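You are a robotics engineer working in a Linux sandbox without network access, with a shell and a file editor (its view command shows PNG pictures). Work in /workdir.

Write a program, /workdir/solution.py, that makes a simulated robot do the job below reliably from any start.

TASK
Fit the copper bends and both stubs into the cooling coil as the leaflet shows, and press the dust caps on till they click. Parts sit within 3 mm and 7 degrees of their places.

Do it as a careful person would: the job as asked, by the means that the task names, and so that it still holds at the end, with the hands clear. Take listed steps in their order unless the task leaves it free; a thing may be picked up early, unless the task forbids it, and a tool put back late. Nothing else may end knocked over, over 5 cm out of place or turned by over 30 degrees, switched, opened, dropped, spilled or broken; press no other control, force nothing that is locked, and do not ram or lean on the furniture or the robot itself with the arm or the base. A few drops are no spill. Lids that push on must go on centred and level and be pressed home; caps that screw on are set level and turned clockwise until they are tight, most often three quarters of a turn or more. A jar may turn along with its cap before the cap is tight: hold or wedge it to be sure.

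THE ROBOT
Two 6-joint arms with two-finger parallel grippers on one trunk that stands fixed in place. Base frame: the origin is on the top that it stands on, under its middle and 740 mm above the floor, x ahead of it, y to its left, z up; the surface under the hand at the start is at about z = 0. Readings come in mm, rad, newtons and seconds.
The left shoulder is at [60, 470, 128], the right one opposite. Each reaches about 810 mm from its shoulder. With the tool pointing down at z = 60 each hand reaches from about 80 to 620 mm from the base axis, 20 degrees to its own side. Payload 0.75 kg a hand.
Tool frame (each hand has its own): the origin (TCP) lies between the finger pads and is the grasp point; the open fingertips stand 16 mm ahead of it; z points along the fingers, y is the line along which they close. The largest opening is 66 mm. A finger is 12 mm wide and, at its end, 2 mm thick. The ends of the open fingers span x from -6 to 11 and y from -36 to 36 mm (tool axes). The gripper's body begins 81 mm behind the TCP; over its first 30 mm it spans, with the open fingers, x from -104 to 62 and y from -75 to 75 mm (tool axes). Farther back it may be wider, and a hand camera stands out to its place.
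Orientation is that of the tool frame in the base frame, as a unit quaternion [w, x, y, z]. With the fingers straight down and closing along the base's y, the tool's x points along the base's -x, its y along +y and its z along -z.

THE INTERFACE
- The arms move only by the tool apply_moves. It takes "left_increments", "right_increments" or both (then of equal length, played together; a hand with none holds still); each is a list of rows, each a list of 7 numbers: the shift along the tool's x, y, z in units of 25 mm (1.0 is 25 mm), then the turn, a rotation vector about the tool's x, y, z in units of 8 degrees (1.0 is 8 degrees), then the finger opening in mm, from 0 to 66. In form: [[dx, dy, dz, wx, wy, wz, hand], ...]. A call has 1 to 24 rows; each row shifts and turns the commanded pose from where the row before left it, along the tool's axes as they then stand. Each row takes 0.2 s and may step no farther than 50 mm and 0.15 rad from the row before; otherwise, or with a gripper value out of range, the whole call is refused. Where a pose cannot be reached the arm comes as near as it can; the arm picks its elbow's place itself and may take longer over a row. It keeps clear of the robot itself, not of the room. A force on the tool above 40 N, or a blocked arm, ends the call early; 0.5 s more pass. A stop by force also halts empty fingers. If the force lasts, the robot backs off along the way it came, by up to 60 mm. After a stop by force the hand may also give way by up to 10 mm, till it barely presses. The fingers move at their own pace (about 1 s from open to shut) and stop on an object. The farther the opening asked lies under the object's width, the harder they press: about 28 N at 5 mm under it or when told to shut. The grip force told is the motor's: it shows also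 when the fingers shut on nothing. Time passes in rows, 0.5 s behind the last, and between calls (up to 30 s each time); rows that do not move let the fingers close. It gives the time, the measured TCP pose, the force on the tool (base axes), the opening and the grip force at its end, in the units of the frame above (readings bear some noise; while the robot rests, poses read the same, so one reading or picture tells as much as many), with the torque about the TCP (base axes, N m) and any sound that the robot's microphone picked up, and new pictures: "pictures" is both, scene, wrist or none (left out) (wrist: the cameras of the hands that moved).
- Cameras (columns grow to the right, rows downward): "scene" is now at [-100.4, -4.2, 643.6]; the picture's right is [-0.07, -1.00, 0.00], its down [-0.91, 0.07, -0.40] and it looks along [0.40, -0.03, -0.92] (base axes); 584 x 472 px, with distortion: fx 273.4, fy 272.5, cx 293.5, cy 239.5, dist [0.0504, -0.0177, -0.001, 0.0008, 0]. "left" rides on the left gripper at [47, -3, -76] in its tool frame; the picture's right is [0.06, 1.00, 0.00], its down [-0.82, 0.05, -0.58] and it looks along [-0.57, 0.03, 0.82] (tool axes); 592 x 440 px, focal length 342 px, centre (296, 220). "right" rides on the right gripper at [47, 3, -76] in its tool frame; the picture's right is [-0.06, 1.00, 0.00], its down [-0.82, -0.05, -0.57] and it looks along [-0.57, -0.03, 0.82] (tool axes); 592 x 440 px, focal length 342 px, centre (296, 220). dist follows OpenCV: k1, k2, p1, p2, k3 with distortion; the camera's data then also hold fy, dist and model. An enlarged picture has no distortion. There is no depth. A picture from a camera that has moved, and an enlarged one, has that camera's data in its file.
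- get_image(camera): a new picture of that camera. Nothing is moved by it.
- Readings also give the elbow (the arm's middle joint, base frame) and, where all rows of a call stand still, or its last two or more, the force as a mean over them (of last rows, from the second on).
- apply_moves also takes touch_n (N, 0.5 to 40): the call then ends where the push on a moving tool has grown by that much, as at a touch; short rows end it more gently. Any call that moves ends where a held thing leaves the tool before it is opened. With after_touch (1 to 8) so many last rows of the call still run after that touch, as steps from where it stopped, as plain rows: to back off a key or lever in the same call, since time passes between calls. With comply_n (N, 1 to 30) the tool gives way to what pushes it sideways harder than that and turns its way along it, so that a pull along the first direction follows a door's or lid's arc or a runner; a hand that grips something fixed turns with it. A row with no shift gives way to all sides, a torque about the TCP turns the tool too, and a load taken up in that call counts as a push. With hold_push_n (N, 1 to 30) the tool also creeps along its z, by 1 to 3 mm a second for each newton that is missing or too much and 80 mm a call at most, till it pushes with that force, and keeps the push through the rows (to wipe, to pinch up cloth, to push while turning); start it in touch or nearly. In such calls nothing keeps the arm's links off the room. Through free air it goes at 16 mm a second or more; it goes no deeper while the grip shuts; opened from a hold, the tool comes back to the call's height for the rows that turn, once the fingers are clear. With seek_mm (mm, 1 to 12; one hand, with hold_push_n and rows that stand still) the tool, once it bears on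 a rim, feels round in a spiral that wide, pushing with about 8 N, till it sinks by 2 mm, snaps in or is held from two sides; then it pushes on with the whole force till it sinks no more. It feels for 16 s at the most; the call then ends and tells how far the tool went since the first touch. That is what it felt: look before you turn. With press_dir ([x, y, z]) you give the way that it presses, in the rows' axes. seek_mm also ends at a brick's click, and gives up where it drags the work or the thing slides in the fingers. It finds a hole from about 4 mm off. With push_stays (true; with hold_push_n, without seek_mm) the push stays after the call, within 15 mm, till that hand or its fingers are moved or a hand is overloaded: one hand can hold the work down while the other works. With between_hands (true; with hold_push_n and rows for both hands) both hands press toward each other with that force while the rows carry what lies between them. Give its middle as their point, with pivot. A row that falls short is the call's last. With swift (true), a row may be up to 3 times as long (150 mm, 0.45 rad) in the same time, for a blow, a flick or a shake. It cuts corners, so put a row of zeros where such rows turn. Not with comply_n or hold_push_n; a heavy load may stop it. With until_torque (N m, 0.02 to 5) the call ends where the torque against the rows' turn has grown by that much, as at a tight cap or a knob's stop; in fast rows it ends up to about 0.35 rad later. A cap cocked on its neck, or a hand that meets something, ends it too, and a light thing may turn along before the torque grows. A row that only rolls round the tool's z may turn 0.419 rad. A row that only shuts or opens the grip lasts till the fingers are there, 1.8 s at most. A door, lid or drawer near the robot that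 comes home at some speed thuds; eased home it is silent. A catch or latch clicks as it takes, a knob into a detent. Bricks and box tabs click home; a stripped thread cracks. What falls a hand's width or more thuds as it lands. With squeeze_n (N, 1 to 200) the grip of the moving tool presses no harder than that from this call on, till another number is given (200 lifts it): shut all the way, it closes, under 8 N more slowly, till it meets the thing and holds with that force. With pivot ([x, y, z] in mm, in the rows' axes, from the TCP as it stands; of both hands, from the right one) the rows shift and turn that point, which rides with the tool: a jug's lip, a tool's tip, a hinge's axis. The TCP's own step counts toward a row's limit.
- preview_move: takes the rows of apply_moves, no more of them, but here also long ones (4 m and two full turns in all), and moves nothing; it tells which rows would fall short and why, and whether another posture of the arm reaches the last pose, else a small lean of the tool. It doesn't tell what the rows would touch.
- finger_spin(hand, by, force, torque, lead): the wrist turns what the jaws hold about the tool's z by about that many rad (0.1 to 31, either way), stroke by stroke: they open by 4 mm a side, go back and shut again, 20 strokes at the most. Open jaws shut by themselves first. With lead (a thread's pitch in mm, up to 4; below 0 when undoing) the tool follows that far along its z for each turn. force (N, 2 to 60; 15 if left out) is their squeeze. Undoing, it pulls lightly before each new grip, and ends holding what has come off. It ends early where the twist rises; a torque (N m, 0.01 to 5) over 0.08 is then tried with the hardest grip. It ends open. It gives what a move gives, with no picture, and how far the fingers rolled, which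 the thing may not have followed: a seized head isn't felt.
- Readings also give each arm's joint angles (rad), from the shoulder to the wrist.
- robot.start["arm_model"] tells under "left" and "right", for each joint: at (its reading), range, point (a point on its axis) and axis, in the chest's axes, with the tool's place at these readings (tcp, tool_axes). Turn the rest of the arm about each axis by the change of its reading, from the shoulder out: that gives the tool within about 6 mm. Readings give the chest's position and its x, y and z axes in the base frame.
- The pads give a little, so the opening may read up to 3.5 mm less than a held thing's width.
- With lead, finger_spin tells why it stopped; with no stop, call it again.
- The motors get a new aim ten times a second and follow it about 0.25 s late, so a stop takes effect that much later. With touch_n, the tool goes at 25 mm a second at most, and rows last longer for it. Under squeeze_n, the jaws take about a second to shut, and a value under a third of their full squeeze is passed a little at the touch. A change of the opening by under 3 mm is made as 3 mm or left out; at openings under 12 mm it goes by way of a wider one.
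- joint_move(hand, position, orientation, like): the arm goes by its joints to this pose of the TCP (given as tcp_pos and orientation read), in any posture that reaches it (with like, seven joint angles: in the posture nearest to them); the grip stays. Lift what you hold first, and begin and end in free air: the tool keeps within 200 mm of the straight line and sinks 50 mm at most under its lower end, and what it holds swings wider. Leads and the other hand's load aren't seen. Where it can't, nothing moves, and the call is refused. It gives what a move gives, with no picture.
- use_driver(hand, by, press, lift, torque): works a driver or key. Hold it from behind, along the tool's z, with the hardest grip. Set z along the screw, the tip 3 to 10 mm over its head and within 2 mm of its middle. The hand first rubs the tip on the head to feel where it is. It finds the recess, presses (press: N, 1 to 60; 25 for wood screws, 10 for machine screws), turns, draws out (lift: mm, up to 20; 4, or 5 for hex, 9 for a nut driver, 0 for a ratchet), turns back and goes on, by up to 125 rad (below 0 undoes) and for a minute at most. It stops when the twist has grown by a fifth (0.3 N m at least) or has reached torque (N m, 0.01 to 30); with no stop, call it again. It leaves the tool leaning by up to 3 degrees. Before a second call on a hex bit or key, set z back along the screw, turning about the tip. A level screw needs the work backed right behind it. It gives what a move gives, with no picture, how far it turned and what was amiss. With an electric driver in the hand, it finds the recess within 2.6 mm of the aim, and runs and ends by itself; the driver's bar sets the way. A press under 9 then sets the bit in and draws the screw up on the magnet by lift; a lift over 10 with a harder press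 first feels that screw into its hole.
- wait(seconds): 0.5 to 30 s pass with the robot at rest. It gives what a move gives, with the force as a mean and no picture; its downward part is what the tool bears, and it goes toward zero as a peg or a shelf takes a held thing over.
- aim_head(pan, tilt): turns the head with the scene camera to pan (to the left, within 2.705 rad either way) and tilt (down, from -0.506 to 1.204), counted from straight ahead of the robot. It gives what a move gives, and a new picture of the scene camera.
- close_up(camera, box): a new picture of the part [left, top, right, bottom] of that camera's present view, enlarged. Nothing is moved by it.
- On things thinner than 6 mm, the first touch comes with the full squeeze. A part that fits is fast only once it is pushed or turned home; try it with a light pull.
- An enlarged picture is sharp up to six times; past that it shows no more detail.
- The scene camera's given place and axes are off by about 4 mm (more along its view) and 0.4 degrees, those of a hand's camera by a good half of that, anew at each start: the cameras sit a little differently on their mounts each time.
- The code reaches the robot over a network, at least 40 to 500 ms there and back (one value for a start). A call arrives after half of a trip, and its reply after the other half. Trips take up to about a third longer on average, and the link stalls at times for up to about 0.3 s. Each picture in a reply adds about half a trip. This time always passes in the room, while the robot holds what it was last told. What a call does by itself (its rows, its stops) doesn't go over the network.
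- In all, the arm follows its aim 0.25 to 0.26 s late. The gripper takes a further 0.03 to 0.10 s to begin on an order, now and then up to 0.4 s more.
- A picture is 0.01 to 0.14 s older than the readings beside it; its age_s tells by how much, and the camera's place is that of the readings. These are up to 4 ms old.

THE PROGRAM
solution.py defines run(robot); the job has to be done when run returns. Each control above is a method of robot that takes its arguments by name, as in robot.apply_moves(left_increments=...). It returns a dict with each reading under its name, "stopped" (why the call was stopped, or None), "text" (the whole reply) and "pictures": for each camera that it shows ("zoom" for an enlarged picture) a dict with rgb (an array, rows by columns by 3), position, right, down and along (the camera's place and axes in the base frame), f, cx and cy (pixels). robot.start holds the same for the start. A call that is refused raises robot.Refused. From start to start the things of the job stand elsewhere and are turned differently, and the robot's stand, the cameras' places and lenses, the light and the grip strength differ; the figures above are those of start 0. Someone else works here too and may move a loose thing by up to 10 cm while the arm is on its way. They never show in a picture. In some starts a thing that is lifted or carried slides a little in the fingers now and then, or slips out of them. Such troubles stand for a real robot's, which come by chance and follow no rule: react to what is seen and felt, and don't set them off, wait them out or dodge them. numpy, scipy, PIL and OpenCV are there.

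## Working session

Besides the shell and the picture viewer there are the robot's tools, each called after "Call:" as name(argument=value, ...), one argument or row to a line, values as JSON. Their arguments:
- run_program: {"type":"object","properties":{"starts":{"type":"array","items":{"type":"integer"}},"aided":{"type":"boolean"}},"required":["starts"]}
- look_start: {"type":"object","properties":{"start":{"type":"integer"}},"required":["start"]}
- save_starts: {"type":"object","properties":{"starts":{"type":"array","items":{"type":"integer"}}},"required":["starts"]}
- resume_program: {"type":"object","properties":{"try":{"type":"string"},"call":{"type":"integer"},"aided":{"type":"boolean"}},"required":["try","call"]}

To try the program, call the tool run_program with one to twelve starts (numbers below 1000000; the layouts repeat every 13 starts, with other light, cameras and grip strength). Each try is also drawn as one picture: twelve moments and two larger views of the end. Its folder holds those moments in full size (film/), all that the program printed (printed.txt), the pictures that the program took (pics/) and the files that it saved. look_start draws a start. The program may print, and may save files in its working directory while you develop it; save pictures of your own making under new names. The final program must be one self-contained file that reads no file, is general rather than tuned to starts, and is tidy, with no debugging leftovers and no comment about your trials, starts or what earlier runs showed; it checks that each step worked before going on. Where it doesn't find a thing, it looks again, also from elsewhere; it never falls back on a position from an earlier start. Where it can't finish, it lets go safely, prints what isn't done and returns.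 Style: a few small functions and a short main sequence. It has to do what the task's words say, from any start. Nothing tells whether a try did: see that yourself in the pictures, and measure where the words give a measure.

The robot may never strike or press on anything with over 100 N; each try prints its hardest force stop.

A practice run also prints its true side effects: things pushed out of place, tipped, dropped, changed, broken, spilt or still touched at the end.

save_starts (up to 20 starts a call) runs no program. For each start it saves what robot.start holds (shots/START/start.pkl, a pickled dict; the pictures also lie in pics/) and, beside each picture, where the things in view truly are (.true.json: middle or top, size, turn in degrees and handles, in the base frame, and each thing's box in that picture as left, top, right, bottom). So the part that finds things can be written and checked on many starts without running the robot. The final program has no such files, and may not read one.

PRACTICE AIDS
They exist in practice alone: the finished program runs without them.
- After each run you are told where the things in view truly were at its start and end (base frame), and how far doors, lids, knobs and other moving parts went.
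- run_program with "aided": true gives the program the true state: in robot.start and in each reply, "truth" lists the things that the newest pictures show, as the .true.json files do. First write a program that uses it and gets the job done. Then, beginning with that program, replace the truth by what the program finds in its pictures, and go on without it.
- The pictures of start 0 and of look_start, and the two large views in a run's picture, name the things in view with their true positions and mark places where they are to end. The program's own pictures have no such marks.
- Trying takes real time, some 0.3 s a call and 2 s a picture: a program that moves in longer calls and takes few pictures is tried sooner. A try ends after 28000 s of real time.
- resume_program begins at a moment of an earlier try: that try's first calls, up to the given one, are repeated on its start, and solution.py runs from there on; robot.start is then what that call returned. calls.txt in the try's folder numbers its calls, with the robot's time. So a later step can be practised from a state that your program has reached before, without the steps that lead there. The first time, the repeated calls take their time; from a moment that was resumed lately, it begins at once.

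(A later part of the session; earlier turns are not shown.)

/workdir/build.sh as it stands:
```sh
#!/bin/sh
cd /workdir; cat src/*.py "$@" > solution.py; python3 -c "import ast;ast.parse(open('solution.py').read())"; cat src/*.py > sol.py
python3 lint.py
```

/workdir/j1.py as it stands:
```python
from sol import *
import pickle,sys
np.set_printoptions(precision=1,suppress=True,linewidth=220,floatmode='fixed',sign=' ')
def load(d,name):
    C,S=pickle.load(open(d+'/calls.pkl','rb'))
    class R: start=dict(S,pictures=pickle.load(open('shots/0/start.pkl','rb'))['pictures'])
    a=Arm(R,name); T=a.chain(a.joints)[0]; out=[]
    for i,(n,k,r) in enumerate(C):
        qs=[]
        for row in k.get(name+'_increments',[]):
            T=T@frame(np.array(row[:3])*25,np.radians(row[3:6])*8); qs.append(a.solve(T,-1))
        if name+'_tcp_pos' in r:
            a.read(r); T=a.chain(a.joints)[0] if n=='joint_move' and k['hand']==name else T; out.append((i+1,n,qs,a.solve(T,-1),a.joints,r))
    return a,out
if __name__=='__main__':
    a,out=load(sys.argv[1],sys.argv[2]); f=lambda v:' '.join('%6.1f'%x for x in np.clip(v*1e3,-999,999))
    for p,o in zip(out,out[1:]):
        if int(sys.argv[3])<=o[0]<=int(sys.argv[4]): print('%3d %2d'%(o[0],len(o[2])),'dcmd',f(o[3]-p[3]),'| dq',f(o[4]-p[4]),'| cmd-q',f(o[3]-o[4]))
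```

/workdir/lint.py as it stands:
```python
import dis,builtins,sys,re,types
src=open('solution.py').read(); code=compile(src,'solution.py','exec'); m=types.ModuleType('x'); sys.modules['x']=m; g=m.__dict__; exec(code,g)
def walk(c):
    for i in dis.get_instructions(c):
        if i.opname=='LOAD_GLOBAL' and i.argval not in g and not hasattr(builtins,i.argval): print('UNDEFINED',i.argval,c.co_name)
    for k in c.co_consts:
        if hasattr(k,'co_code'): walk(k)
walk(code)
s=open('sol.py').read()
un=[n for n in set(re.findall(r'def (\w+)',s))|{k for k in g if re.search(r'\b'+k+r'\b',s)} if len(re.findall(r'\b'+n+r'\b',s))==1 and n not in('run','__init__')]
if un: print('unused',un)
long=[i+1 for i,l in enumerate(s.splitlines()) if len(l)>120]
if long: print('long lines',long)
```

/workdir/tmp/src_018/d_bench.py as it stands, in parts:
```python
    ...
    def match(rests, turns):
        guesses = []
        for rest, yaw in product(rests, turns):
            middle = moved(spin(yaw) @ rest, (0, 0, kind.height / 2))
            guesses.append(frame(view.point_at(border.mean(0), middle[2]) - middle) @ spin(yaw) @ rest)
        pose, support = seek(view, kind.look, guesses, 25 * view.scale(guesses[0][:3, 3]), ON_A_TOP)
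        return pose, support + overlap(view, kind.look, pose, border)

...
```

Call:
run_program(
  starts=[64,65,66,67,68,69,70,71,72,73,74,75],
  aided=false,
)

```text
start 64: the program ran to its end; ended at 1096 s after 665 calls; force stops 0; side effects: none; picture: runs/027_start64/film.png
truly, at the start (base frame, mm): narrow coil bend middle [117.0, 305.0, 35.0], turned -84.0 degrees; narrow coil bend middle [162.0, 310.0, 35.0], turned -84.0 degrees; narrow coil bend middle [208.0, 314.0, 35.0], turned -84.0 degrees; narrow coil bend middle [254.0, 319.0, 35.0], turned -84.0 degrees; narrow coil bend middle [151.0, -227.0, 35.0], turned -89.0 degrees; narrow coil bend middle [197.0, -226.0, 35.0], turned -89.0 degrees; wide coil bend middle [243.0, -225.0, 37.0], turned -89.0 degrees; inlet stub middle [140.0, -336.0, 36.0], turned 141.0 degrees; wide outlet stub middle [42.0, -281.0, 31.0], turned -122.0 degrees; red dust cap middle [1.0, -253.0, 9.0], turned -159.0 degrees; blue dust cap middle [53.0, -92.0, 9.0], turned 90.0 degrees; finned cooling coil middle [173.0, 24.0, 62.0], turned -90.0 degrees; leaflet middle [510.0, 9.0, 133.0], turned -81.0 degrees; drilled kitting block middle [220.0, -226.0, 10.0], turned 1.0 degrees; drilled kitting block middle [185.0, 312.0, 10.0], turned 6.0 degrees
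truly, at the end (base frame, mm): narrow coil bend middle [195.0, 15.0, 139.0], turned -90.0 degrees; narrow coil bend middle [151.0, 34.0, 139.0], turned -90.0 degrees; narrow coil bend middle [195.0, 90.0, 139.0], turned -90.0 degrees; narrow coil bend middle [151.0, 109.0, 139.0], turned -90.0 degrees; narrow coil bend middle [195.0, -62.0, 139.0], turned -90.0 degrees; narrow coil bend middle [151.0, -42.0, 139.0], turned -90.0 degrees; wide coil bend middle [173.0, -109.0, 141.0], turned -23.0 degrees; inlet stub middle [151.0, 166.0, 148.0], turned 104.0 degrees; wide outlet stub middle [195.0, 148.0, 143.0], turned -44.0 degrees; red dust cap middle [151.0, 166.0, 181.0], turned 104.0 degrees; blue dust cap middle [195.0, 148.0, 171.0], turned 123.0 degrees; drilled kitting block middle [182.0, 314.0, 10.0], turned 7.0 degrees; drilled kitting block middle [220.0, -226.0, 10.0], turned 1.0 degrees
Looking again, because the red cap is not as it was seen.
All parts are fitted.

start 65: the program ran to its end; ended at 941 s after 574 calls; force stops 0; side effects: none; picture: runs/027_start65/film.png
truly, at the start (base frame, mm): narrow coil bend middle [80.0, 271.0, 35.0], turned -97.0 degrees; narrow coil bend middle [126.0, 265.0, 35.0], turned -97.0 degrees; narrow coil bend middle [172.0, 259.0, 35.0], turned -97.0 degrees; narrow coil bend middle [217.0, 253.0, 35.0], turned -97.0 degrees; narrow coil bend middle [54.0, -310.0, 35.0], turned -84.0 degrees; narrow coil bend middle [99.0, -305.0, 35.0], turned -84.0 degrees; wide coil bend middle [145.0, -301.0, 37.0], turned -84.0 degrees; inlet stub middle [252.0, -256.0, 36.0], turned 29.0 degrees; wide outlet stub middle [219.0, 56.0, 31.0], turned -86.0 degrees; red dust cap middle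 [211.0, -410.0, 9.0], turned 40.0 degrees; blue dust cap middle [240.0, -138.0, 9.0], turned 88.0 degrees; leaflet middle [440.0, -1.0, 133.0], turned -98.0 degrees; finned cooling coil middle [123.0, -26.0, 62.0], turned -90.0 degrees; drilled kitting block middle [122.0, -303.0, 10.0], turned 6.0 degrees; drilled kitting block middle [149.0, 262.0, 10.0], turned -7.0 degrees
truly, at the end (base frame, mm): narrow coil bend middle [101.0, 59.0, 139.0], turned -90.0 degrees; narrow coil bend middle [145.0, 40.0, 139.0], turned -90.0 degrees; narrow coil bend middle [101.0, -17.0, 139.0], turned -90.0 degrees; narrow coil bend middle [145.0, -35.0, 139.0], turned -90.0 degrees; narrow coil bend middle [145.0, -111.0, 139.0], turned -90.0 degrees; narrow coil bend middle [101.0, -93.0, 139.0], turned -90.0 degrees; wide coil bend middle [123.0, -159.0, 141.0], turned 157.0 degrees; inlet stub middle [101.0, 117.0, 148.0], turned 74.0 degrees; wide outlet stub middle [145.0, 98.0, 143.0], turned -118.0 degrees; red dust cap middle [101.0, 117.0, 181.0], turned 94.0 degrees; blue dust cap middle [145.0, 98.0, 171.0], turned 34.0 degrees; drilled kitting block middle [123.0, -302.0, 10.0], turned 6.0 degrees; drilled kitting block middle [148.0, 264.0, 10.0], turned -8.0 degrees
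All parts are fitted.

start 66: the program ran to its end; ended at 1018 s after 577 calls; force stops 0; side effects: none; picture: runs/027_start66/film.png
truly, at the start (base frame, mm): narrow coil bend middle [118.0, -246.0, 35.0], turned 114.0 degrees; narrow coil bend middle [76.0, -265.0, 35.0], turned 114.0 degrees; narrow coil bend middle [34.0, -284.0, 35.0], turned 114.0 degrees; narrow coil bend middle [-8.0, -302.0, 35.0], turned 114.0 degrees; narrow coil bend middle [175.0, 257.0, 35.0], turned 86.0 degrees; narrow coil bend middle [129.0, 260.0, 35.0], turned 86.0 degrees; wide coil bend middle [83.0, 264.0, 37.0], turned 86.0 degrees; inlet stub middle [304.0, 310.0, 36.0], turned -166.0 degrees; wide outlet stub middle [110.0, 158.0, 31.0], turned 101.0 degrees; red dust cap middle [337.0, -4.0, 9.0], turned 114.0 degrees; blue dust cap middle [220.0, 396.0, 9.0], turned -59.0 degrees; drilled kitting block middle [106.0, 262.0, 10.0], turned 176.0 degrees; drilled kitting block middle [55.0, -274.0, 10.0], turned -156.0 degrees
truly, at the end (base frame, mm): narrow coil bend middle [205.0, -14.0, 139.0], turned 89.0 degrees; narrow coil bend middle [249.0, -33.0, 139.0], turned 90.0 degrees; narrow coil bend middle [205.0, -91.0, 139.0], turned 90.0 degrees; narrow coil bend middle [249.0, -110.0, 139.0], turned 90.0 degrees; narrow coil bend middle [249.0, 42.0, 139.0], turned 90.0 degrees; narrow coil bend middle [205.0, 61.0, 139.0], turned 90.0 degrees; wide coil bend middle [227.0, 109.0, 141.0], turned 157.0 degrees; inlet stub middle [249.0, -167.0, 148.0], turned 166.0 degrees; wide outlet stub middle [205.0, -147.0, 143.0], turned 74.0 degrees; red dust cap middle [249.0, -167.0, 181.0], turned 43.0 degrees; blue dust cap middle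 [205.0, -147.0, 171.0], turned 131.0 degrees; drilled kitting block middle [106.0, 262.0, 10.0], turned 176.0 degrees; drilled kitting block middle [55.0, -275.0, 10.0], turned -155.0 degrees
All parts are fitted.

start 67: the program ran to its end; ended at 1040 s after 629 calls; force stops 0; side effects: none; picture: runs/027_start67/film.png
truly, at the start (base frame, mm): narrow coil bend middle [226.0, 371.0, 35.0], turned -92.0 degrees; narrow coil bend middle [272.0, 369.0, 35.0], turned -92.0 degrees; narrow coil bend middle [318.0, 367.0, 35.0], turned -92.0 degrees; narrow coil bend middle [364.0, 365.0, 35.0], turned -92.0 degrees; narrow coil bend middle [104.0, -197.0, 35.0], turned -98.0 degrees; narrow coil bend middle [149.0, -203.0, 35.0], turned -98.0 degrees; wide coil bend middle [195.0, -209.0, 37.0], turned -98.0 degrees; inlet stub middle [337.0, 85.0, 36.0], turned 13.0 degrees; wide outlet stub middle [354.0, -124.0, 31.0], turned -25.0 degrees; red dust cap middle [389.0, -74.0, 9.0], turned 125.0 degrees; blue dust cap middle [157.0, -321.0, 9.0], turned 35.0 degrees; finned cooling coil middle [223.0, 74.0, 62.0], turned -90.0 degrees; leaflet middle [550.0, 201.0, 133.0], turned -91.0 degrees; drilled kitting block middle [172.0, -206.0, 10.0], turned -8.0 degrees; drilled kitting block middle [295.0, 368.0, 10.0], turned -2.0 degrees
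truly, at the end (base frame, mm): narrow coil bend middle [201.0, 159.0, 139.0], turned -90.0 degrees; narrow coil bend middle [245.0, 140.0, 139.0], turned -90.0 degrees; narrow coil bend middle [201.0, 83.0, 139.0], turned -90.0 degrees; narrow coil bend middle [245.0, 64.0, 139.0], turned -89.0 degrees; narrow coil bend middle [201.0, 8.0, 139.0], turned -90.0 degrees; narrow coil bend middle [245.0, -12.0, 139.0], turned -90.0 degrees; wide coil bend middle [223.0, -59.0, 141.0], turned 156.0 degrees; inlet stub middle [201.0, 216.0, 148.0], turned 51.0 degrees; wide outlet stub middle [245.0, 197.0, 143.0], turned -46.0 degrees; red dust cap middle [201.0, 216.0, 181.0], turned 132.0 degrees; blue dust cap middle [245.0, 197.0, 171.0], turned -164.0 degrees; drilled kitting block middle [294.0, 368.0, 10.0], turned -2.0 degrees; drilled kitting block middle [172.0, -207.0, 10.0], turned -8.0 degrees; leaflet middle [550.0, 201.0, 133.0], turned -91.0 degrees
Looking again, because the narrow bend has slipped out of the fingers.
All parts are fitted.

start 68: the program ran to its end; ended at 948 s after 567 calls; force stops 0; side effects: none; picture: runs/027_start68/film.png
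truly, at the start (base frame, mm): narrow coil bend middle [264.0, 353.0, 35.0], turned -79.0 degrees; narrow coil bend middle [309.0, 362.0, 35.0], turned -79.0 degrees; narrow coil bend middle [354.0, 371.0, 35.0], turned -79.0 degrees; narrow coil bend middle [399.0, 380.0, 35.0], turned -79.0 degrees; narrow coil bend middle [244.0, -199.0, 35.0], turned -99.0 degrees; narrow coil bend middle [290.0, -206.0, 35.0], turned -99.0 degrees; wide coil bend middle [335.0, -213.0, 37.0], turned -99.0 degrees; inlet stub middle [331.0, -90.0, 36.0], turned -4.0 degrees; wide outlet stub middle [390.0, 68.0, 31.0], turned -51.0 degrees; red dust cap middle [118.0, -207.0, 9.0], turned -42.0 degrees; blue dust cap middle [402.0, -120.0, 9.0], turned -145.0 degrees; finned cooling coil middle [223.0, 74.0, 62.0], turned -90.0 degrees; drilled kitting block middle [312.0, -210.0, 10.0], turned -9.0 degrees; leaflet middle [567.0, 26.0, 133.0], turned -89.0 degrees; drilled kitting block middle [331.0, 366.0, 10.0], turned 11.0 degrees
truly, at the end (base frame, mm): narrow coil bend middle [245.0, 64.0, 139.0], turned -90.0 degrees; narrow coil bend middle [201.0, 84.0, 139.0], turned -90.0 degrees; narrow coil bend middle [245.0, 140.0, 139.0], turned -90.0 degrees; narrow coil bend middle [201.0, 159.0, 139.0], turned -90.0 degrees; narrow coil bend middle [201.0, 7.0, 139.0], turned -90.0 degrees; narrow coil bend middle [245.0, -11.0, 139.0], turned -90.0 degrees; wide coil bend middle [223.0, -59.0, 141.0], turned 156.0 degrees; inlet stub middle [201.0, 217.0, 148.0], turned 15.0 degrees; wide outlet stub middle [245.0, 197.0, 143.0], turned 29.0 degrees; red dust cap middle [201.0, 217.0, 181.0], turned 44.0 degrees; blue dust cap middle [245.0, 197.0, 171.0], turned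 -5.0 degrees; drilled kitting block middle [331.0, 368.0, 10.0], turned 12.0 degrees; drilled kitting block middle [311.0, -211.0, 10.0], turned -9.0 degrees
All parts are fitted.

start 69: the program ran to its end; ended at 954 s after 571 calls; force stops 0; side effects: none; picture: runs/027_start69/film.png
truly, at the start (base frame, mm): narrow coil bend middle [224.0, 385.0, 35.0], turned -110.0 degrees; narrow coil bend middle [267.0, 370.0, 35.0], turned -110.0 degrees; narrow coil bend middle [310.0, 354.0, 35.0], turned -110.0 degrees; narrow coil bend middle [354.0, 339.0, 35.0], turned -110.0 degrees; narrow coil bend middle [192.0, -246.0, 35.0], turned -74.0 degrees; narrow coil bend middle [236.0, -234.0, 35.0], turned -74.0 degrees; wide coil bend middle [280.0, -221.0, 37.0], turned -74.0 degrees; inlet stub middle [366.0, -236.0, 36.0], turned -20.0 degrees; wide outlet stub middle [386.0, -57.0, 31.0], turned 71.0 degrees; red dust cap middle [488.0, -190.0, 9.0], turned 129.0 degrees; blue dust cap middle [322.0, -42.0, 9.0], turned 168.0 degrees; finned cooling coil middle [223.0, 74.0, 62.0], turned -90.0 degrees; drilled kitting block middle [258.0, -228.0, 10.0], turned 16.0 degrees; leaflet middle [537.0, 101.0, 133.0], turned -97.0 degrees; drilled kitting block middle [289.0, 362.0, 10.0], turned -20.0 degrees
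truly, at the end (base frame, mm): narrow coil bend middle [201.0, 159.0, 139.0], turned -90.0 degrees; narrow coil bend middle [245.0, 140.0, 139.0], turned -90.0 degrees; narrow coil bend middle [201.0, 84.0, 139.0], turned -91.0 degrees; narrow coil bend middle [245.0, 64.0, 139.0], turned -90.0 degrees; narrow coil bend middle [245.0, -11.0, 139.0], turned -90.0 degrees; narrow coil bend middle [201.0, 7.0, 139.0], turned -90.0 degrees; wide coil bend middle [223.0, -59.0, 141.0], turned 157.0 degrees; inlet stub middle [201.0, 216.0, 148.0], turned 31.0 degrees; wide outlet stub middle [245.0, 197.0, 143.0], turned -16.0 degrees; red dust cap middle [201.0, 216.0, 181.0], turned 56.0 degrees; blue dust cap middle [245.0, 197.0, 171.0], turned -110.0 degrees; drilled kitting block middle [289.0, 362.0, 10.0], turned -20.0 degrees; drilled kitting block middle [257.0, -228.0, 10.0], turned 16.0 degrees
All parts are fitted.

start 70: the program ran to its end; ended at 1008 s after 538 calls; force stops 0; side effects: none; picture: runs/027_start70/film.png
truly, at the start (base frame, mm): narrow coil bend middle [233.0, 368.0, 35.0], turned -72.0 degrees; narrow coil bend middle [277.0, 382.0, 35.0], turned -72.0 degrees; narrow coil bend middle [321.0, 396.0, 35.0], turned -72.0 degrees; narrow coil bend middle [365.0, 410.0, 35.0], turned -72.0 degrees; narrow coil bend middle [329.0, -179.0, 35.0], turned -91.0 degrees; narrow coil bend middle [375.0, -180.0, 35.0], turned -91.0 degrees; wide coil bend middle [420.0, -181.0, 37.0], turned -91.0 degrees; inlet stub middle [183.0, -173.0, 36.0], turned 140.0 degrees; wide outlet stub middle [396.0, 121.0, 31.0], turned 173.0 degrees; red dust cap middle [157.0, -4.0, 9.0], turned -173.0 degrees; blue dust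 cap middle [272.0, -219.0, 9.0], turned 119.0 degrees; finned cooling coil middle [273.0, 74.0, 62.0], turned -90.0 degrees; drilled kitting block middle [398.0, -181.0, 10.0], turned -1.0 degrees; drilled kitting block middle [299.0, 389.0, 10.0], turned 18.0 degrees; leaflet middle [641.0, 156.0, 133.0], turned -91.0 degrees
truly, at the end (base frame, mm): narrow coil bend middle [295.0, 64.0, 139.0], turned -90.0 degrees; narrow coil bend middle [251.0, 83.0, 139.0], turned -89.0 degrees; narrow coil bend middle [295.0, 140.0, 139.0], turned -90.0 degrees; narrow coil bend middle [251.0, 159.0, 139.0], turned -90.0 degrees; narrow coil bend middle [251.0, 8.0, 139.0], turned -90.0 degrees; narrow coil bend middle [295.0, -12.0, 139.0], turned -90.0 degrees; wide coil bend middle [273.0, -59.0, 141.0], turned 157.0 degrees; inlet stub middle [251.0, 216.0, 148.0], turned 120.0 degrees; wide outlet stub middle [295.0, 198.0, 143.0], turned -92.0 degrees; red dust cap middle [251.0, 216.0, 181.0], turned -165.0 degrees; blue dust cap middle [295.0, 198.0, 171.0], turned -168.0 degrees; drilled kitting block middle [300.0, 390.0, 10.0], turned 18.0 degrees; drilled kitting block middle [397.0, -181.0, 10.0], turned -2.0 degrees; seal carton middle [198.0, -820.0, 9.0], turned -98.0 degrees
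All parts are fitted.

start 71: the program ran to its end; ended at 1076 s after 617 calls; force stops 0; side effects: none; picture: runs/027_start71/film.png
truly, at the start (base frame, mm): narrow coil bend middle [192.0, 291.0, 35.0], turned -52.0 degrees; narrow coil bend middle [229.0, 319.0, 35.0], turned -52.0 degrees; narrow coil bend middle [265.0, 348.0, 35.0], turned -52.0 degrees; narrow coil bend middle [301.0, 376.0, 35.0], turned -52.0 degrees; narrow coil bend middle [129.0, -247.0, 35.0], turned -85.0 degrees; narrow coil bend middle [174.0, -243.0, 35.0], turned -85.0 degrees; wide coil bend middle [220.0, -239.0, 37.0], turned -85.0 degrees; inlet stub middle [370.0, -236.0, 36.0], turned 95.0 degrees; wide outlet stub middle [427.0, -43.0, 31.0], turned 93.0 degrees; red dust cap middle [512.0, -133.0, 9.0], turned 9.0 degrees; blue dust cap middle [548.0, -224.0, 9.0], turned -9.0 degrees; finned cooling coil middle [273.0, 24.0, 62.0], turned -90.0 degrees; drilled kitting block middle [197.0, -241.0, 10.0], turned 5.0 degrees; drilled kitting block middle [247.0, 334.0, 10.0], turned 38.0 degrees; leaflet middle [657.0, 135.0, 133.0], turned -88.0 degrees
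truly, at the end (base frame, mm): narrow coil bend middle [295.0, 14.0, 139.0], turned -90.0 degrees; narrow coil bend middle [251.0, 33.0, 139.0], turned -89.0 degrees; narrow coil bend middle [295.0, 90.0, 139.0], turned -90.0 degrees; narrow coil bend middle [251.0, 109.0, 139.0], turned -90.0 degrees; narrow coil bend middle [295.0, -62.0, 139.0], turned -90.0 degrees; narrow coil bend middle [251.0, -42.0, 139.0], turned -90.0 degrees; wide coil bend middle [273.0, -109.0, 141.0], turned 157.0 degrees; inlet stub middle [251.0, 166.0, 148.0], turned 76.0 degrees; wide outlet stub middle [295.0, 147.0, 143.0], turned 13.0 degrees; red dust cap middle [251.0, 166.0, 181.0], turned 85.0 degrees; blue dust cap middle [295.0, 147.0, 171.0], turned 94.0 degrees; drilled kitting block middle [246.0, 334.0, 10.0], turned 39.0 degrees; drilled kitting block middle [196.0, -245.0, 10.0], turned 7.0 degrees
All parts are fitted.

start 72: the program ran to its end; ended at 1190 s after 653 calls; force stops 1, the hardest at 48 N; side effects: none; picture: runs/027_start72/film.png
truly, at the start (base frame, mm): narrow coil bend middle [153.0, 348.0, 35.0], turned -91.0 degrees; narrow coil bend middle [199.0, 346.0, 35.0], turned -91.0 degrees; narrow coil bend middle [245.0, 345.0, 35.0], turned -91.0 degrees; narrow coil bend middle [291.0, 344.0, 35.0], turned -91.0 degrees; narrow coil bend middle [194.0, -191.0, 35.0], turned -90.0 degrees; narrow coil bend middle [240.0, -191.0, 35.0], turned -90.0 degrees; wide coil bend middle [286.0, -191.0, 37.0], turned -90.0 degrees; inlet stub middle [400.0, 127.0, 36.0], turned -66.0 degrees; wide outlet stub middle [346.0, -106.0, 31.0], turned 98.0 degrees; red dust cap middle [70.0, -286.0, 9.0], turned -69.0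 degrees; blue dust cap middle [144.0, -229.0, 9.0], turned 167.0 degrees; finned cooling coil middle [223.0, 74.0, 62.0], turned -90.0 degrees; drilled kitting block middle [263.0, -191.0, 10.0], turned 0.0 degrees; leaflet middle [559.0, 30.0, 133.0], turned -81.0 degrees; drilled kitting block middle [222.0, 346.0, 10.0], turned -1.0 degrees
truly, at the end (base frame, mm): narrow coil bend middle [201.0, 160.0, 139.0], turned 90.0 degrees; narrow coil bend middle [245.0, 140.0, 139.0], turned -90.0 degrees; narrow coil bend middle [201.0, 83.0, 139.0], turned -90.0 degrees; narrow coil bend middle [245.0, 64.0, 139.0], turned -90.0 degrees; narrow coil bend middle [201.0, 8.0, 139.0], turned -91.0 degrees; narrow coil bend middle [245.0, -12.0, 139.0], turned -90.0 degrees; wide coil bend middle [223.0, -59.0, 141.0], turned 157.0 degrees; inlet stub middle [201.0, 216.0, 148.0], turned -121.0 degrees; wide outlet stub middle [245.0, 197.0, 143.0], turned 90.0 degrees; red dust cap middle [201.0, 216.0, 181.0], turned -77.0 degrees; blue dust cap middle [245.0, 197.0, 171.0], turned -94.0 degrees; drilled kitting block middle [222.0, 347.0, 10.0], turned -1.0 degrees; drilled kitting block middle [262.0, -193.0, 10.0], turned 0.0 degrees
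Looking again, because the right arm was stopped: stopped in row 2 (right hand): the force on the tool passed its limit at 48 N (the readings are from after the stop); the commanded pose is now the measured one.
All parts are fitted.

start 73: the program ran to its end; ended at 922 s after 557 calls; force stops 0; side effects: none; picture: runs/027_start73/film.png
truly, at the start (base frame, mm): narrow coil bend middle [271.0, 360.0, 35.0], turned -85.0 degrees; narrow coil bend middle [317.0, 364.0, 35.0], turned -85.0 degrees; narrow coil bend middle [363.0, 368.0, 35.0], turned -85.0 degrees; narrow coil bend middle [408.0, 373.0, 35.0], turned -85.0 degrees; narrow coil bend middle [165.0, -216.0, 35.0], turned -85.0 degrees; narrow coil bend middle [211.0, -212.0, 35.0], turned -85.0 degrees; wide coil bend middle [257.0, -208.0, 37.0], turned -85.0 degrees; inlet stub middle [322.0, -109.0, 36.0], turned -92.0 degrees; wide outlet stub middle [74.0, -72.0, 31.0], turned 37.0 degrees; red dust cap middle [359.0, -41.0, 9.0], turned 109.0 degrees; blue dust cap middle [228.0, -301.0, 9.0], turned 13.0 degrees; finned cooling coil middle [223.0, 74.0, 62.0], turned -90.0 degrees; drilled kitting block middle [234.0, -210.0, 10.0], turned 5.0 degrees; leaflet middle [563.0, 14.0, 133.0], turned -102.0 degrees; drilled kitting block middle [340.0, 366.0, 10.0], turned 5.0 degrees
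truly, at the end (base frame, mm): narrow coil bend middle [245.0, 64.0, 139.0], turned -90.0 degrees; narrow coil bend middle [201.0, 84.0, 139.0], turned -90.0 degrees; narrow coil bend middle [245.0, 140.0, 139.0], turned -90.0 degrees; narrow coil bend middle [201.0, 159.0, 139.0], turned -90.0 degrees; narrow coil bend middle [245.0, -12.0, 139.0], turned -90.0 degrees; narrow coil bend middle [201.0, 7.0, 139.0], turned -90.0 degrees; wide coil bend middle [223.0, -59.0, 141.0], turned 157.0 degrees; inlet stub middle [201.0, 216.0, 148.0], turned 176.0 degrees; wide outlet stub middle [245.0, 197.0, 143.0], turned 180.0 degrees; red dust cap middle [201.0, 216.0, 181.0], turned 148.0 degrees; blue dust cap middle [245.0, 197.0, 171.0], turned 65.0 degrees; drilled kitting block middle [339.0, 367.0, 10.0], turned 6.0 degrees; drilled kitting block middle [234.0, -213.0, 10.0], turned 6.0 degrees
All parts are fitted.

start 74: the program ran to its end; ended at 1012 s after 611 calls; force stops 0; side effects: none; picture: runs/027_start74/film.png
truly, at the start (base frame, mm): narrow coil bend middle [251.0, 346.0, 35.0], turned -63.0 degrees; narrow coil bend middle [293.0, 366.0, 35.0], turned -63.0 degrees; narrow coil bend middle [334.0, 387.0, 35.0], turned -63.0 degrees; narrow coil bend middle [375.0, 408.0, 35.0], turned -63.0 degrees; narrow coil bend middle [280.0, -180.0, 35.0], turned -88.0 degrees; narrow coil bend middle [326.0, -178.0, 35.0], turned -88.0 degrees; wide coil bend middle [372.0, -177.0, 37.0], turned -88.0 degrees; inlet stub middle [100.0, -147.0, 36.0], turned 137.0 degrees; wide outlet stub middle [174.0, -216.0, 31.0], turned 62.0 degrees; red dust cap middle [556.0, -116.0, 9.0], turned 68.0 degrees; blue dust cap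 middle [235.0, -294.0, 9.0], turned -17.0 degrees; finned cooling coil middle [273.0, 74.0, 62.0], turned -90.0 degrees; drilled kitting block middle [349.0, -178.0, 10.0], turned 2.0 degrees; leaflet middle [599.0, 153.0, 133.0], turned -94.0 degrees; drilled kitting block middle [313.0, 377.0, 10.0], turned 27.0 degrees
truly, at the end (base frame, mm): narrow coil bend middle [295.0, 64.0, 139.0], turned -90.0 degrees; narrow coil bend middle [251.0, 83.0, 139.0], turned -90.0 degrees; narrow coil bend middle [295.0, 140.0, 139.0], turned -90.0 degrees; narrow coil bend middle [251.0, 159.0, 139.0], turned -90.0 degrees; narrow coil bend middle [295.0, -11.0, 139.0], turned -90.0 degrees; narrow coil bend middle [251.0, 8.0, 139.0], turned -90.0 degrees; wide coil bend middle [273.0, -59.0, 141.0], turned 156.0 degrees; inlet stub middle [251.0, 216.0, 148.0], turned 120.0 degrees; wide outlet stub middle [295.0, 197.0, 143.0], turned 122.0 degrees; red dust cap middle [251.0, 216.0, 181.0], turned 107.0 degrees; blue dust cap middle [295.0, 197.0, 171.0], turned 55.0 degrees; drilled kitting block middle [312.0, 377.0, 10.0], turned 27.0 degrees; drilled kitting block middle [349.0, -179.0, 10.0], turned 2.0 degrees; seal carton middle [198.0, -820.0, 9.0], turned -98.0 degrees
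All parts are fitted.

start 75: the program ran to its end; ended at 1445 s after 685 calls; force stops 0; side effects: none; picture: runs/027_start75/film.png
truly, at the start (base frame, mm): narrow coil bend middle [207.0, 412.0, 35.0], turned -115.0 degrees; narrow coil bend middle [249.0, 393.0, 35.0], turned -115.0 degrees; narrow coil bend middle [291.0, 374.0, 35.0], turned -115.0 degrees; narrow coil bend middle [333.0, 354.0, 35.0], turned -115.0 degrees; narrow coil bend middle [186.0, -185.0, 35.0], turned -111.0 degrees; narrow coil bend middle [229.0, -201.0, 35.0], turned -111.0 degrees; wide coil bend middle [272.0, -217.0, 37.0], turned -111.0 degrees; inlet stub middle [-5.0, -129.0, 36.0], turned -158.0 degrees; wide outlet stub middle [386.0, -134.0, 31.0], turned 100.0 degrees; red dust cap middle [512.0, -135.0, 9.0], turned 143.0 degrees; blue dust cap middle [441.0, -278.0, 9.0], turned 109.0 degrees; finned cooling coil middle [223.0, 74.0, 62.0], turned -90.0 degrees; drilled kitting block middle [250.0, -209.0, 10.0], turned -21.0 degrees; leaflet middle [576.0, 137.0, 133.0], turned -97.0 degrees; drilled kitting block middle [270.0, 383.0, 10.0], turned -25.0 degrees
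truly, at the end (base frame, mm): narrow coil bend middle [201.0, 160.0, 139.0], turned -90.0 degrees; narrow coil bend middle [245.0, 141.0, 139.0], turned 90.0 degrees; narrow coil bend middle [201.0, 83.0, 139.0], turned 90.0 degrees; narrow coil bend middle [245.0, 64.0, 139.0], turned 90.0 degrees; narrow coil bend middle [201.0, 8.0, 139.0], turned -90.0 degrees; narrow coil bend middle [245.0, -11.0, 139.0], turned -90.0 degrees; wide coil bend middle [223.0, -59.0, 141.0], turned 157.0 degrees; inlet stub middle [201.0, 217.0, 148.0], turned -149.0 degrees; wide outlet stub middle [245.0, 198.0, 143.0], turned 166.0 degrees; red dust cap middle [201.0, 217.0, 181.0], turned -145.0 degrees; blue dust cap middle [245.0, 198.0, 171.0], turned 177.0 degrees; drilled kitting block middle [270.0, 383.0, 10.0], turned -25.0 degrees; drilled kitting block middle [250.0, -211.0, 10.0], turned -20.0 degrees
All parts are fitted.
```

```bash
cd /workdir && ./build.sh
```

```text
(no output)
```

```bash
cd /workdir; grep -n "STOPPED" runs/027_start*/log.txt | cut -c1-200; n=$(grep -n STOPPED runs/027_start72/log.txt | head -1 | cut -d: -f1); sed -n "$((n-22)),$((n+22))p" runs/027_start72/log.txt | cut -c1-200; grep -h "heard" runs/027_start*/log.txt | sed 's/.*TEXT//' | sort | uniq -c
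```

```text
runs/027_start67/log.txt:162:  [253] STOPPED stopped in row 11 (left hand): the held thing left the tool; the commanded pose is now the measured one
runs/027_start72/log.txt:329:    [461] STOPPED stopped in row 2 (right hand): the force on the tool passed its limit at 48 N (the readings are from after the stop); the commanded pose is now the measu
[432] settle 2 calls, miss [-1.53  2.13 -5.15] [-0.15  0.54  0.24]
[433] inspect 0.89 change [ 0.02  0.01 -0.1   0.02  0.    0.01] opening 17.6
  [434] sight_coil 0.86 [-0.59 -0.05 -0.66] [-0.    0.04  0.07]
[434] sight_seat 0.86 [-0.59 -0.05 -0.66]
[441] settle 7 calls, miss [0.39 0.22 0.57] [ 0.09 -0.06 -0.33]
    [442]   low [0.44 0.37 6.49 1.34 0.04 0.22] F [-1.0, 2.2, -1.1] 17.6
  [442] dip [0.44 0.37 6.49 1.34 0.04 0.22] F [-1.0, 2.2, -1.1] 17.6
  [443]   low [ 0.4   0.22  1.35 -0.62 -0.03  0.39] F [5.0, -6.9, 2.1] 17.6
  [444]   low [ 0.4  -0.25  0.07 -0.49 -0.01  0.06] F [-2.2, 3.9, 2.7] 17.6
  [445]   low [ 0.39 -0.23 -0.03 -0.47 -0.01  0.06] F [1.9, -3.9, 1.8] 17.6
[445] lower True
[446] set_opening 37.6 -> 37.6
    [448] sight_coil 0.88 [-0.69 -0.22 -0.54] [-0.01  0.04  0.03]
  [449] sight_fitted outlet stub 0.96 [ 0.13 -0.41 -0.05  0.01  0.18 -0.15] None
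[449] press_home ===== outlet stub None
[451] travel left 2 calls, to [299. 501. 296.] miss [ 5.11 -0.65 -2.64] q [-0.13 -0.39  1.72 -0.    1.81 -0.13]
[451] PICK right red cap [  76. -281.   -0.] up 1.0 cost 0.8 width 18.0 cpu 100
  [453] travel right 2 calls, to [  80. -295.   63.] miss [ 1.59 -7.03  2.59] q [ 1.35 -0.57  2.69  0.19  0.87 -0.78]
  [454] set_opening 38.0 -> 37.6
  [455] sight red cap 0.92 at [  76.05 -282.39   -0.4 ] moved [ 0.54 -1.63 -0.4 ] [  0.05   0.07 -22.52]
  [458] settle 3 calls, miss [-3.31 -3.77 -5.28] [-1.29  1.6  -0.86]
  [459] sight red cap 0.92 at [  76.07 -282.31   -0.5 ] moved [ 0.01  0.08 -0.1 ] [  0.08   0.09 -19.54]
    [461] STOPPED stopped in row 2 (right hand): the force on the tool passed its limit at 48 N (the readings are from after the stop); the commanded pose is now the measured one
  [461] settle RAISED Trouble('the right arm was stopped: stopped in row 2 (right hand): the force on the tool passed its limit at 48 N (the readings are from after the stop); the commanded pose is no
[461] pick RAISED Trouble('the right arm was stopped: stopped in row 2 (right hand): the force on the tool passed its limit at 48 N (the readings are from after the stop); the commanded pose is now th
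[464] travel right 3 calls, to [ 300. -497.  292.] miss [ 2.15 -0.7  -7.46] q [-0.13 -0.39  1.72  0.    1.81 -0.13]
[474] spot coil [227.17  78.99   0.     0.     0.   -89.78] [('red ca', 76, -281, 0), ('blue c', 150, -224, 0)] missing [] leads []
[474] PICK right red cap [  76. -281.   -0.] up 1.0 cost 0.8 width 18.0 cpu 125
  [476] travel right 2 calls, to [  79. -286.   60.] miss [ 0.51  2.11 -0.07] q [ 1.35 -0.57  2.69  0.18  0.87 -0.78]
  [477] set_opening 38.0 -> 37.6
  [478] sight red cap 0.92 at [  75.86 -282.3    -0.26] moved [ 0.33 -1.55 -0.26] [  0.06   0.07 -22.83]
  [479] settle 1 calls, miss [-0.79  0.5  -1.74] [ 0.04  0.5  -0.31]
  [480] sight red cap 0.91 at [  76.27 -282.33   -0.26] moved [ 0.41 -0.04 -0.  ] [ 0.09  0.04 -1.38]
  [481] settle 1 calls, miss [-1.83  0.28 -1.89] [-0.    0.35 -0.67]
  [482] sight red cap 0.97 at [  76.57 -282.73   -0.18] moved [ 0.29 -0.39  0.09] [-0.   -0.03 18.97]
  [485] settle 3 calls, miss [ 0.11 -0.04  0.27] [ 0.17 -0.22 -0.18]
  [486] set_opening 0 -> 17.6
  [489] inspect 0.80 change [-0.49  0.2  -1.57  0.07 -0.41  0.02] opening 17.6
  [492] travel right 3 calls, to [383.  -3.  56.] miss [ 2.76 -3.09 -6.42] q [ 0.91  0.73  1.02  0.2   1.29 -1.07]
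  [493] inspect 0.84 change [ 0.07  0.01 -0.13 -0.04 -0.18  0.  ] opening 17.6
  [494] settle 1 calls, miss [-1.1  -1.14 -2.32] [-0.58  0.19 -0.62]
  [495] dip [-0.49  0.07  1.55  0.06  0.21 30.61] F [-0.3, -0.6, 10.8] 17.6
  [497] set_opening 37.6 -> 37.4
[500] travel right 2 calls, to [ 297. -499.  298.] miss [-0.75 -2.14 -1.41] q [-0.13 -0.39  1.72  0.    1.81 -0.13]
[500] PICK left red cap [380.   0.   0.] up 1.0 cost 0.0 width 18.0 cpu 130
     24  heard: snap
```

```bash
cd /workdir && python3 sm.py 027 | cut -c1-260
```

```text
027_start64 ight 0.91@498 pect 0.80@510 coil 0.60@337 tted 0.84@551 | 372 moved[3.0, -7.0, 0.0]; 480 the red cap is not as it was seen'); 574 snap; 660 snap | All parts are fitted.
027_start65 ight 0.85@415 pect 0.75@434 coil 0.82@152 tted 0.85@409 | 111 stuck; 113 slid[-0.0, 0.1, -0.9, 0.7, 2.6, 0.1]; 384 slid[1.9, -0.0, 0.2, 0.3, 0.5, 0.1]; 517 snap; 568 snap | All parts are fitted.
027_start66 ight 0.86@294 pect 0.71@512 coil 0.60@307 tted 0.89@468 | 238 slid[2.1, 0.1, -0.9, 0.3, 1.1, -0.1]; 460 stuck; 489 snap; 571 snap | All parts are fitted.
027_start67 ight 0.83@449 pect 0.77@389 coil 0.81@151 tted 0.82@500 | 176 slid[-0.3, 0.1, -0.3, 0.7, 2.5, 0.0]; 225 slid[1.0, -0.2, 4.7, -1.1, 0.5, 0.4]; 253 stopped in row 11 (left hand): the held ; 253 the narrow bend has slipped out of the finger; 389 slid[
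027_start68 ight 0.89@337 pect 0.79@432 coil 0.81@130 tted 0.89@481 | 161 slid[-1.9, 0.1, 0.5, 0.6, 1.6, 0.2]; 361 stuck; 486 snap; 562 snap | All parts are fitted.
027_start69 ight 0.86@410 pect 0.80@455 coil 0.79@131 tted 0.87@494 | 521 snap; 539 slid[1.0, -0.0, 1.9, 0.1, -1.6, -0.0]; 566 snap | All parts are fitted.
027_start70 ight 0.87@339 pect 0.80@354 coil 0.80@129 tted 0.86@420 | 307 slid[-2.1, -0.1, 0.2, -1.8, 1.2, 0.1]; 445 snap; 533 snap | All parts are fitted.
027_start71 ight 0.82@371 pect 0.80@583 coil 0.78@130 tted 0.90@522 | 92 slid[-1.6, -0.3, 0.7, -0.4, 1.1, -0.1]; 529 snap; 612 snap | All parts are fitted.
027_start72 ight 0.91@412 pect 0.80@489 coil 0.78@283 tted 0.77@529 | 237 slid[-0.5, 0.5, 1.8, 2.5, 1.7, -0.4]; 317 slid[2.2, 0.2, 10.8, 0.7, -0.4, 0.3]; 461 stopped in row 2 (right hand): the force; 461 the right arm was stopped: stopped in row 2 (; 545 stuck
027_start73 ight 0.84@345 pect 0.86@414 coil 0.81@128 tted 0.79@448 | 263 slid[1.7, 0.1, 5.6, 0.1, 1.0, 0.2]; 267 slid[-0.9, 0.1, 5.6, 0.1, 0.3, -0.4]; 471 snap; 552 snap | All parts are fitted.
027_start74 ight 0.89@153 pect 0.75@503 coil 0.83@130 tted 0.90@590 | 126 slid[0.3, -0.0, -2.1, 0.1, 0.1, 0.0]; 241 slid[-0.3, 0.2, 4.4, -0.2, 1.3, 0.1]; 319 slid[0.6, 0.1, 3.6, 0.9, -0.8, -0.2]; 506 slid[1.0, 0.0, -0.1, 0.1, -4.2, -0.0]; 527 snap; 605 snap | 
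027_start75 ight 0.86@325 pect 0.85@595 coil 0.80@136 tted 0.90@558 | 266 slid[-0.8, 0.2, 0.7, 0.6, 2.4, -0.1]; 476 slid[2.0, 0.1, 3.9, -0.6, 0.1, 0.0]; 565 snap; 640 stuck; 654 stuck; 680 snap | All parts are fitted.
```

```bash
cd /workdir && OMP_NUM_THREADS=1 python3 j1.py runs/027_start72 right 440 486; python3 - <<'E'
import pickle, numpy as np
np.set_printoptions(precision=1, suppress=True, linewidth=200)
C,S = pickle.load(open('runs/027_start72/calls.pkl','rb'))
for i in range(450, 464):
    n,k,r = C[i]
    if 'right_tcp_pos' in r: print(i+1, np.array(r['right_tcp_pos']), np.array(r['right_force']), np.array(r['right_joint angles'])*100, r['text'].splitlines()[0][:200])
E
```

```text
440  0 dcmd    0.0    0.0    0.0    0.0    0.0    0.0 | dq    0.0    0.0    0.0    0.0    0.0    0.0 | cmd-q   30.5    1.1   -8.3  -25.4    2.2   28.3
441  0 dcmd    0.0    0.0    0.0    0.0    0.0    0.0 | dq    0.0    0.0    0.0    0.0    0.0    0.0 | cmd-q   30.5    1.1   -8.3  -25.4    2.2   28.3
442  0 dcmd    0.0    0.0    0.0    0.0    0.0    0.0 | dq   -0.5   -0.1   -0.2   -0.4   -0.1    0.0 | cmd-q   30.9    1.2   -8.0  -25.0    2.3   28.3
443  0 dcmd    0.0    0.0    0.0    0.0    0.0    0.0 | dq   -0.2    0.0   -0.0   -0.2   -0.0    0.0 | cmd-q   31.1    1.2   -8.0  -24.8    2.3   28.3
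444  0 dcmd    0.0    0.0    0.0    0.0    0.0    0.0 | dq    0.0    0.0    0.0    0.0    0.0    0.0 | cmd-q   31.1    1.2   -8.0  -24.8    2.3   28.3
445  0 dcmd    0.0    0.0    0.0    0.0    0.0    0.0 | dq    0.0    0.0    0.0    0.0    0.0    0.0 | cmd-q   31.1    1.2   -8.0  -24.8    2.3   28.3
446  0 dcmd    0.0    0.0    0.0    0.0    0.0    0.0 | dq    0.0    0.0    0.0    0.0    0.0    0.0 | cmd-q   31.1    1.2   -8.0  -24.8    2.3   28.3
447  0 dcmd    0.0    0.0    0.0    0.0    0.0    0.0 | dq   -0.0   -0.8    0.6   -0.0   -0.5    0.0 | cmd-q   31.2    2.1   -8.6  -24.8    2.8   28.3
450  0 dcmd    0.0    0.0    0.0    0.0    0.0    0.0 | dq   -0.0   -0.5   -0.3   -0.0    0.2    2.0 | cmd-q   31.2    2.5   -8.3  -24.8    2.6   26.3
451  0 dcmd    0.0    0.0    0.0    0.0    0.0    0.0 | dq    0.0    0.0    0.0    0.0    0.0    0.0 | cmd-q   31.2    2.5   -8.3  -24.8    2.6   26.3
452 24 dcmd  999.0 -240.3  999.0  213.1 -901.5 -658.6 | dq  999.0 -232.5  999.0  179.2 -907.6 -630.0 | cmd-q   10.4   -5.3    6.5    9.1    8.8   -2.3
453  2 dcmd    5.8   -1.2    4.0    0.8   -3.3   -2.4 | dq   17.4    0.1    4.1   -7.7   -6.3    1.0 | cmd-q   -1.2   -6.6    6.4   17.6   11.8   -5.8
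454  3 dcmd   -0.0   -0.0    0.0    0.0    0.0   -0.0 | dq   -0.2   -0.3    1.0   -0.0   -0.4    0.0 | cmd-q   -1.0   -6.3    5.5   17.6   12.2   -5.8
456 10 dcmd   24.8  101.3   52.6   17.4 -130.6  -18.8 | dq    8.2   88.2   53.3   22.9 -122.1  -28.0 | cmd-q   15.5    6.9    4.8   12.1    3.7    3.5
457  2 dcmd   20.0   49.5  -39.5    1.1   -4.6    0.4 | dq   32.1   52.0  -20.6   -3.6  -14.3    9.0 | cmd-q    3.4    4.3  -14.1   16.8   13.4   -5.1
458  2 dcmd    2.1   -3.8   -2.2    0.3   -0.1   -0.2 | dq    0.7    3.2   -6.2    2.5    3.5   -2.0 | cmd-q    4.8   -2.7  -10.1   14.6    9.7   -3.3
460  7 dcmd    2.2   64.5   65.7   23.7 -128.9  -14.6 | dq   -2.9   47.6   50.3    9.4 -114.2   -8.0 | cmd-q    9.8   14.1    5.3   28.8   -5.0   -9.9
461  2 dcmd    0.5   33.0  -33.0    1.3   -4.2   -0.6 | dq   -1.2    4.6   -4.5   -0.2    5.6   -2.0 | cmd-q   11.6   42.5  -23.3   30.3  -14.9   -8.4
462 10 dcmd    8.3 -253.3 -280.0  -59.2  501.3  127.0 | dq   38.6 -254.2 -268.4  -55.5  499.6  138.0 | cmd-q  -18.7   43.4  -34.9   26.6  -13.2  -19.4
463 24 dcmd -999.0  264.4 -746.4 -170.0  665.2  594.3 | dq -999.0  303.3 -776.3 -129.6  653.9  513.0 | cmd-q   48.3    4.4   -5.0  -13.8   -2.0   61.8
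464  2 dcmd   -6.0    1.0   -2.9   -0.7    2.6    2.2 | dq  -11.5    3.1   -6.2    2.4    6.1    3.0 | cmd-q   53.8    2.3   -1.7  -16.9   -5.5   61.0
465  0 dcmd    0.0    0.0    0.0    0.0    0.0    0.0 | dq   -0.2    0.9   -1.8   -0.2    1.5    0.0 | cmd-q   54.0    1.4    0.1  -16.8   -7.0   61.0
475 24 dcmd  999.0 -155.2  936.7  187.8 -955.3 -672.2 | dq  999.0 -196.4  958.1  145.2 -949.6 -598.0 | cmd-q    7.8   42.7  -21.3   25.8  -12.7  -13.2
476  2 dcmd    5.7   -0.6    3.8    0.8   -3.8   -2.9 | dq    5.3    0.2    2.2    2.3   -1.0   -4.0 | cmd-q    8.2   41.8  -19.7   24.4  -15.5  -12.0
477  3 dcmd    0.0    0.0    0.0    0.0    0.0    0.0 | dq    0.2   -0.1    0.9    0.3   -0.7    0.0 | cmd-q    8.0   42.0  -20.6   24.1  -14.8  -12.0
479  8 dcmd   16.9   82.6   45.5   27.2 -112.2  -34.2 | dq   16.2   75.1   43.0   16.9 -113.3  -21.0 | cmd-q    8.7   49.5  -18.1   34.3  -13.7  -25.3
481  8 dcmd    7.0   85.9   27.8   38.9 -115.4  -38.4 | dq   15.6   90.5   30.7   30.7 -123.9  -29.0 | cmd-q    0.1   44.8  -21.0   42.6   -5.2  -34.6
483  2 dcmd  -14.4  -24.8   -4.2    3.1    7.8   -6.5 | dq   -4.2  -16.2   -0.0    5.9    6.3   -7.0 | cmd-q  -10.1   36.2  -25.2   39.8   -3.7  -34.2
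484  2 dcmd  -11.9    3.9    4.7   -0.1    0.0    0.9 | dq  -13.2   -0.7    0.2    2.2   -0.6   -6.0 | cmd-q   -8.8   40.8  -20.7   37.5   -3.2  -27.3
485  2 dcmd    4.6    1.6    3.3    0.2    0.0   -0.3 | dq   -2.1   -0.7    3.4    0.6    1.3   -3.0 | cmd-q   -2.1   43.0  -20.8   37.1   -4.4  -24.6
486  6 dcmd   -0.0    0.0    0.0    0.0   -0.0   -0.0 | dq   -0.0    4.2    0.7   -0.1   -0.4    0.0 | cmd-q   -2.1   38.9  -21.5   37.2   -4.0  -24.6
451 [ 294.8 -501.9  306.5] [ 1.  -0.4 -0.2] [-14.1 -38.4   0.  169.3   0.9 181.2 -14.8] clock: 795.1
452 [  74.6 -300.    64.6] [2.3 3.8 1. ] [131.2 -61.6   0.  270.2  18.7  90.4 -77.8] clock: 800.6
453 [  72.9 -300.4   63.4] [2.2 3.7 2.6] [133.  -61.6   0.  270.5  18.   89.7 -77.7] clock: 801.8
454 [  72.9 -300.6   63.2] [3.  3.4 1.7] [133.  -61.6   0.  270.7  18.   89.7 -77.7] clock: 803.1
456 [  70.8 -302.2   37.3] [1.8 0.4 3.7] [133.7 -52.9   0.  275.9  20.2  77.5 -80.5] clock: 806.4
457 [  67.5 -296.4   34.2] [-1.  -4.4 -1.1] [137.  -47.6   0.  274.   19.9  76.1 -79.6] clock: 807.7
458 [  67.2 -294.9   35.2] [-2.7 -3.4 -2.3] [137.  -47.3   0.  273.3  20.1  76.4 -79.8] clock: 808.8
460 [  69.6 -297.6   17.2] [ 0.6 -8.6 19.7] [136.8 -42.6   0.  278.4  21.1  65.1 -80.6] clock: 811.5
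461 [  69.7 -297.4   17.4] [-0.4 -0.2  5.4] [136.7 -42.1   0.  277.9  21.1  65.6 -80.8] clock: 812.6
462 [  61.6 -288.6  125.6] [-0.6  0.4 -4.8] [140.5 -67.5   0.  251.   15.5 115.5 -67. ] clock: 815.4
463 [ 292.4 -498.5  291.6] [-4.4  1.2 -5.8] [-14.3 -37.2   0.  173.5   2.6 181.  -15.7] clock: 820.9
464 [ 292.2 -500.7  292.7] [-4.4  1.  -5.2] [-15.5 -36.8   0.  172.8   2.8 181.5 -15.4] clock: 822.0
```

```bash
cd /workdir && cat > f1.py <<'E'
"""largest forces outside pushes"""
import pickle,glob,re,sys,numpy as np
np.set_printoptions(precision=0, suppress=True, linewidth=200)
for d in sorted(glob.glob('runs/%s_*'%sys.argv[1])):
    C,S=pickle.load(open(d+'/calls.pkl','rb'))
    L=[(int(m.group(1)),m.group(2)) for l in open(d+'/log.txt') for m in [re.match(r'\s*\[(\d+)\]\s*(.*)',l)] if m]
    out={}
    for i,(n,k,r) in enumerate(C):
        for h in ('left','right'):
            if h+'_increments' in k and np.linalg.norm(r[h+'_force'])>17:
                nxt=next(t for c,t in L if c>=i+1 and not t.startswith(('TEXT','STOP')))
                if nxt.startswith('push'): continue
                prev=[t for c,t in L if c<i+1]; pk=[t for t in prev if t.startswith('PICK')][-1].split()[2]
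                key=(pk,prev[-1].split()[0],nxt.split()[0]); out[key]=max(out.get(key,(0,)),(int(np.linalg.norm(r[h+'_force'])),i+1))
    print(d[-2:],' '.join('%s:%s>%s %dN@%d;'%(*k,*v) for k,v in out.items()))
E
python3 f1.py 027; python3 f1.py 021
```

```text
64 inlet:inspect>travel 19N@383; outlet:inspect>travel 18N@449; red:inspect>travel 17N@512; blue:inspect>travel 17N@595;
65 inlet:sight_seat>settle 17N@390;Traceback (most recent call last):
  File "/workdir/f1.py", line 13, in <module>
    prev=[t for c,t in L if c<i+1]; pk=[t for t in prev if t.startswith('PICK')][-1].split()[2]
                                       ~~~~~~~~~~~~~~~~~~~~~~~~~~~~~~~~~~~~~~~~~^^^^
IndexError: list index out of range
Traceback (most recent call last):
  File "/workdir/f1.py", line 13, in <module>
    prev=[t for c,t in L if c<i+1]; pk=[t for t in prev if t.startswith('PICK')][-1].split()[2]
                                       ~~~~~~~~~~~~~~~~~~~~~~~~~~~~~~~~~~~~~~~~~^^^^
IndexError: list index out of range
```

```bash
cd /workdir && sed -i "s/pk=\[t for t in prev if t.startswith('PICK')\]\[-1\]/pk=(['- - calib']+[t for t in prev if t.startswith('PICK')])[-1]/; s/prev=\[t for/prev=['start']+[t for/; s/>17:/>21:/" f1.py; python3 f1.py 027; python3 f1.py 021
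```

```text
64 
65 
66 
67 
68 
69 
70 
71 
72 outlet:inspect>travel 21N@426; red:sight>settle 21N@460;
73 
74 
75 
52 
53 inlet:inspect>travel 21N@365;
54 blue:settle>dip 24N@571;
55 
56 narrow:TEXT>travel 21N@145;
57 
58 
59 
60 
61 
62 
63 outlet:inspect>travel 21N@410;
```

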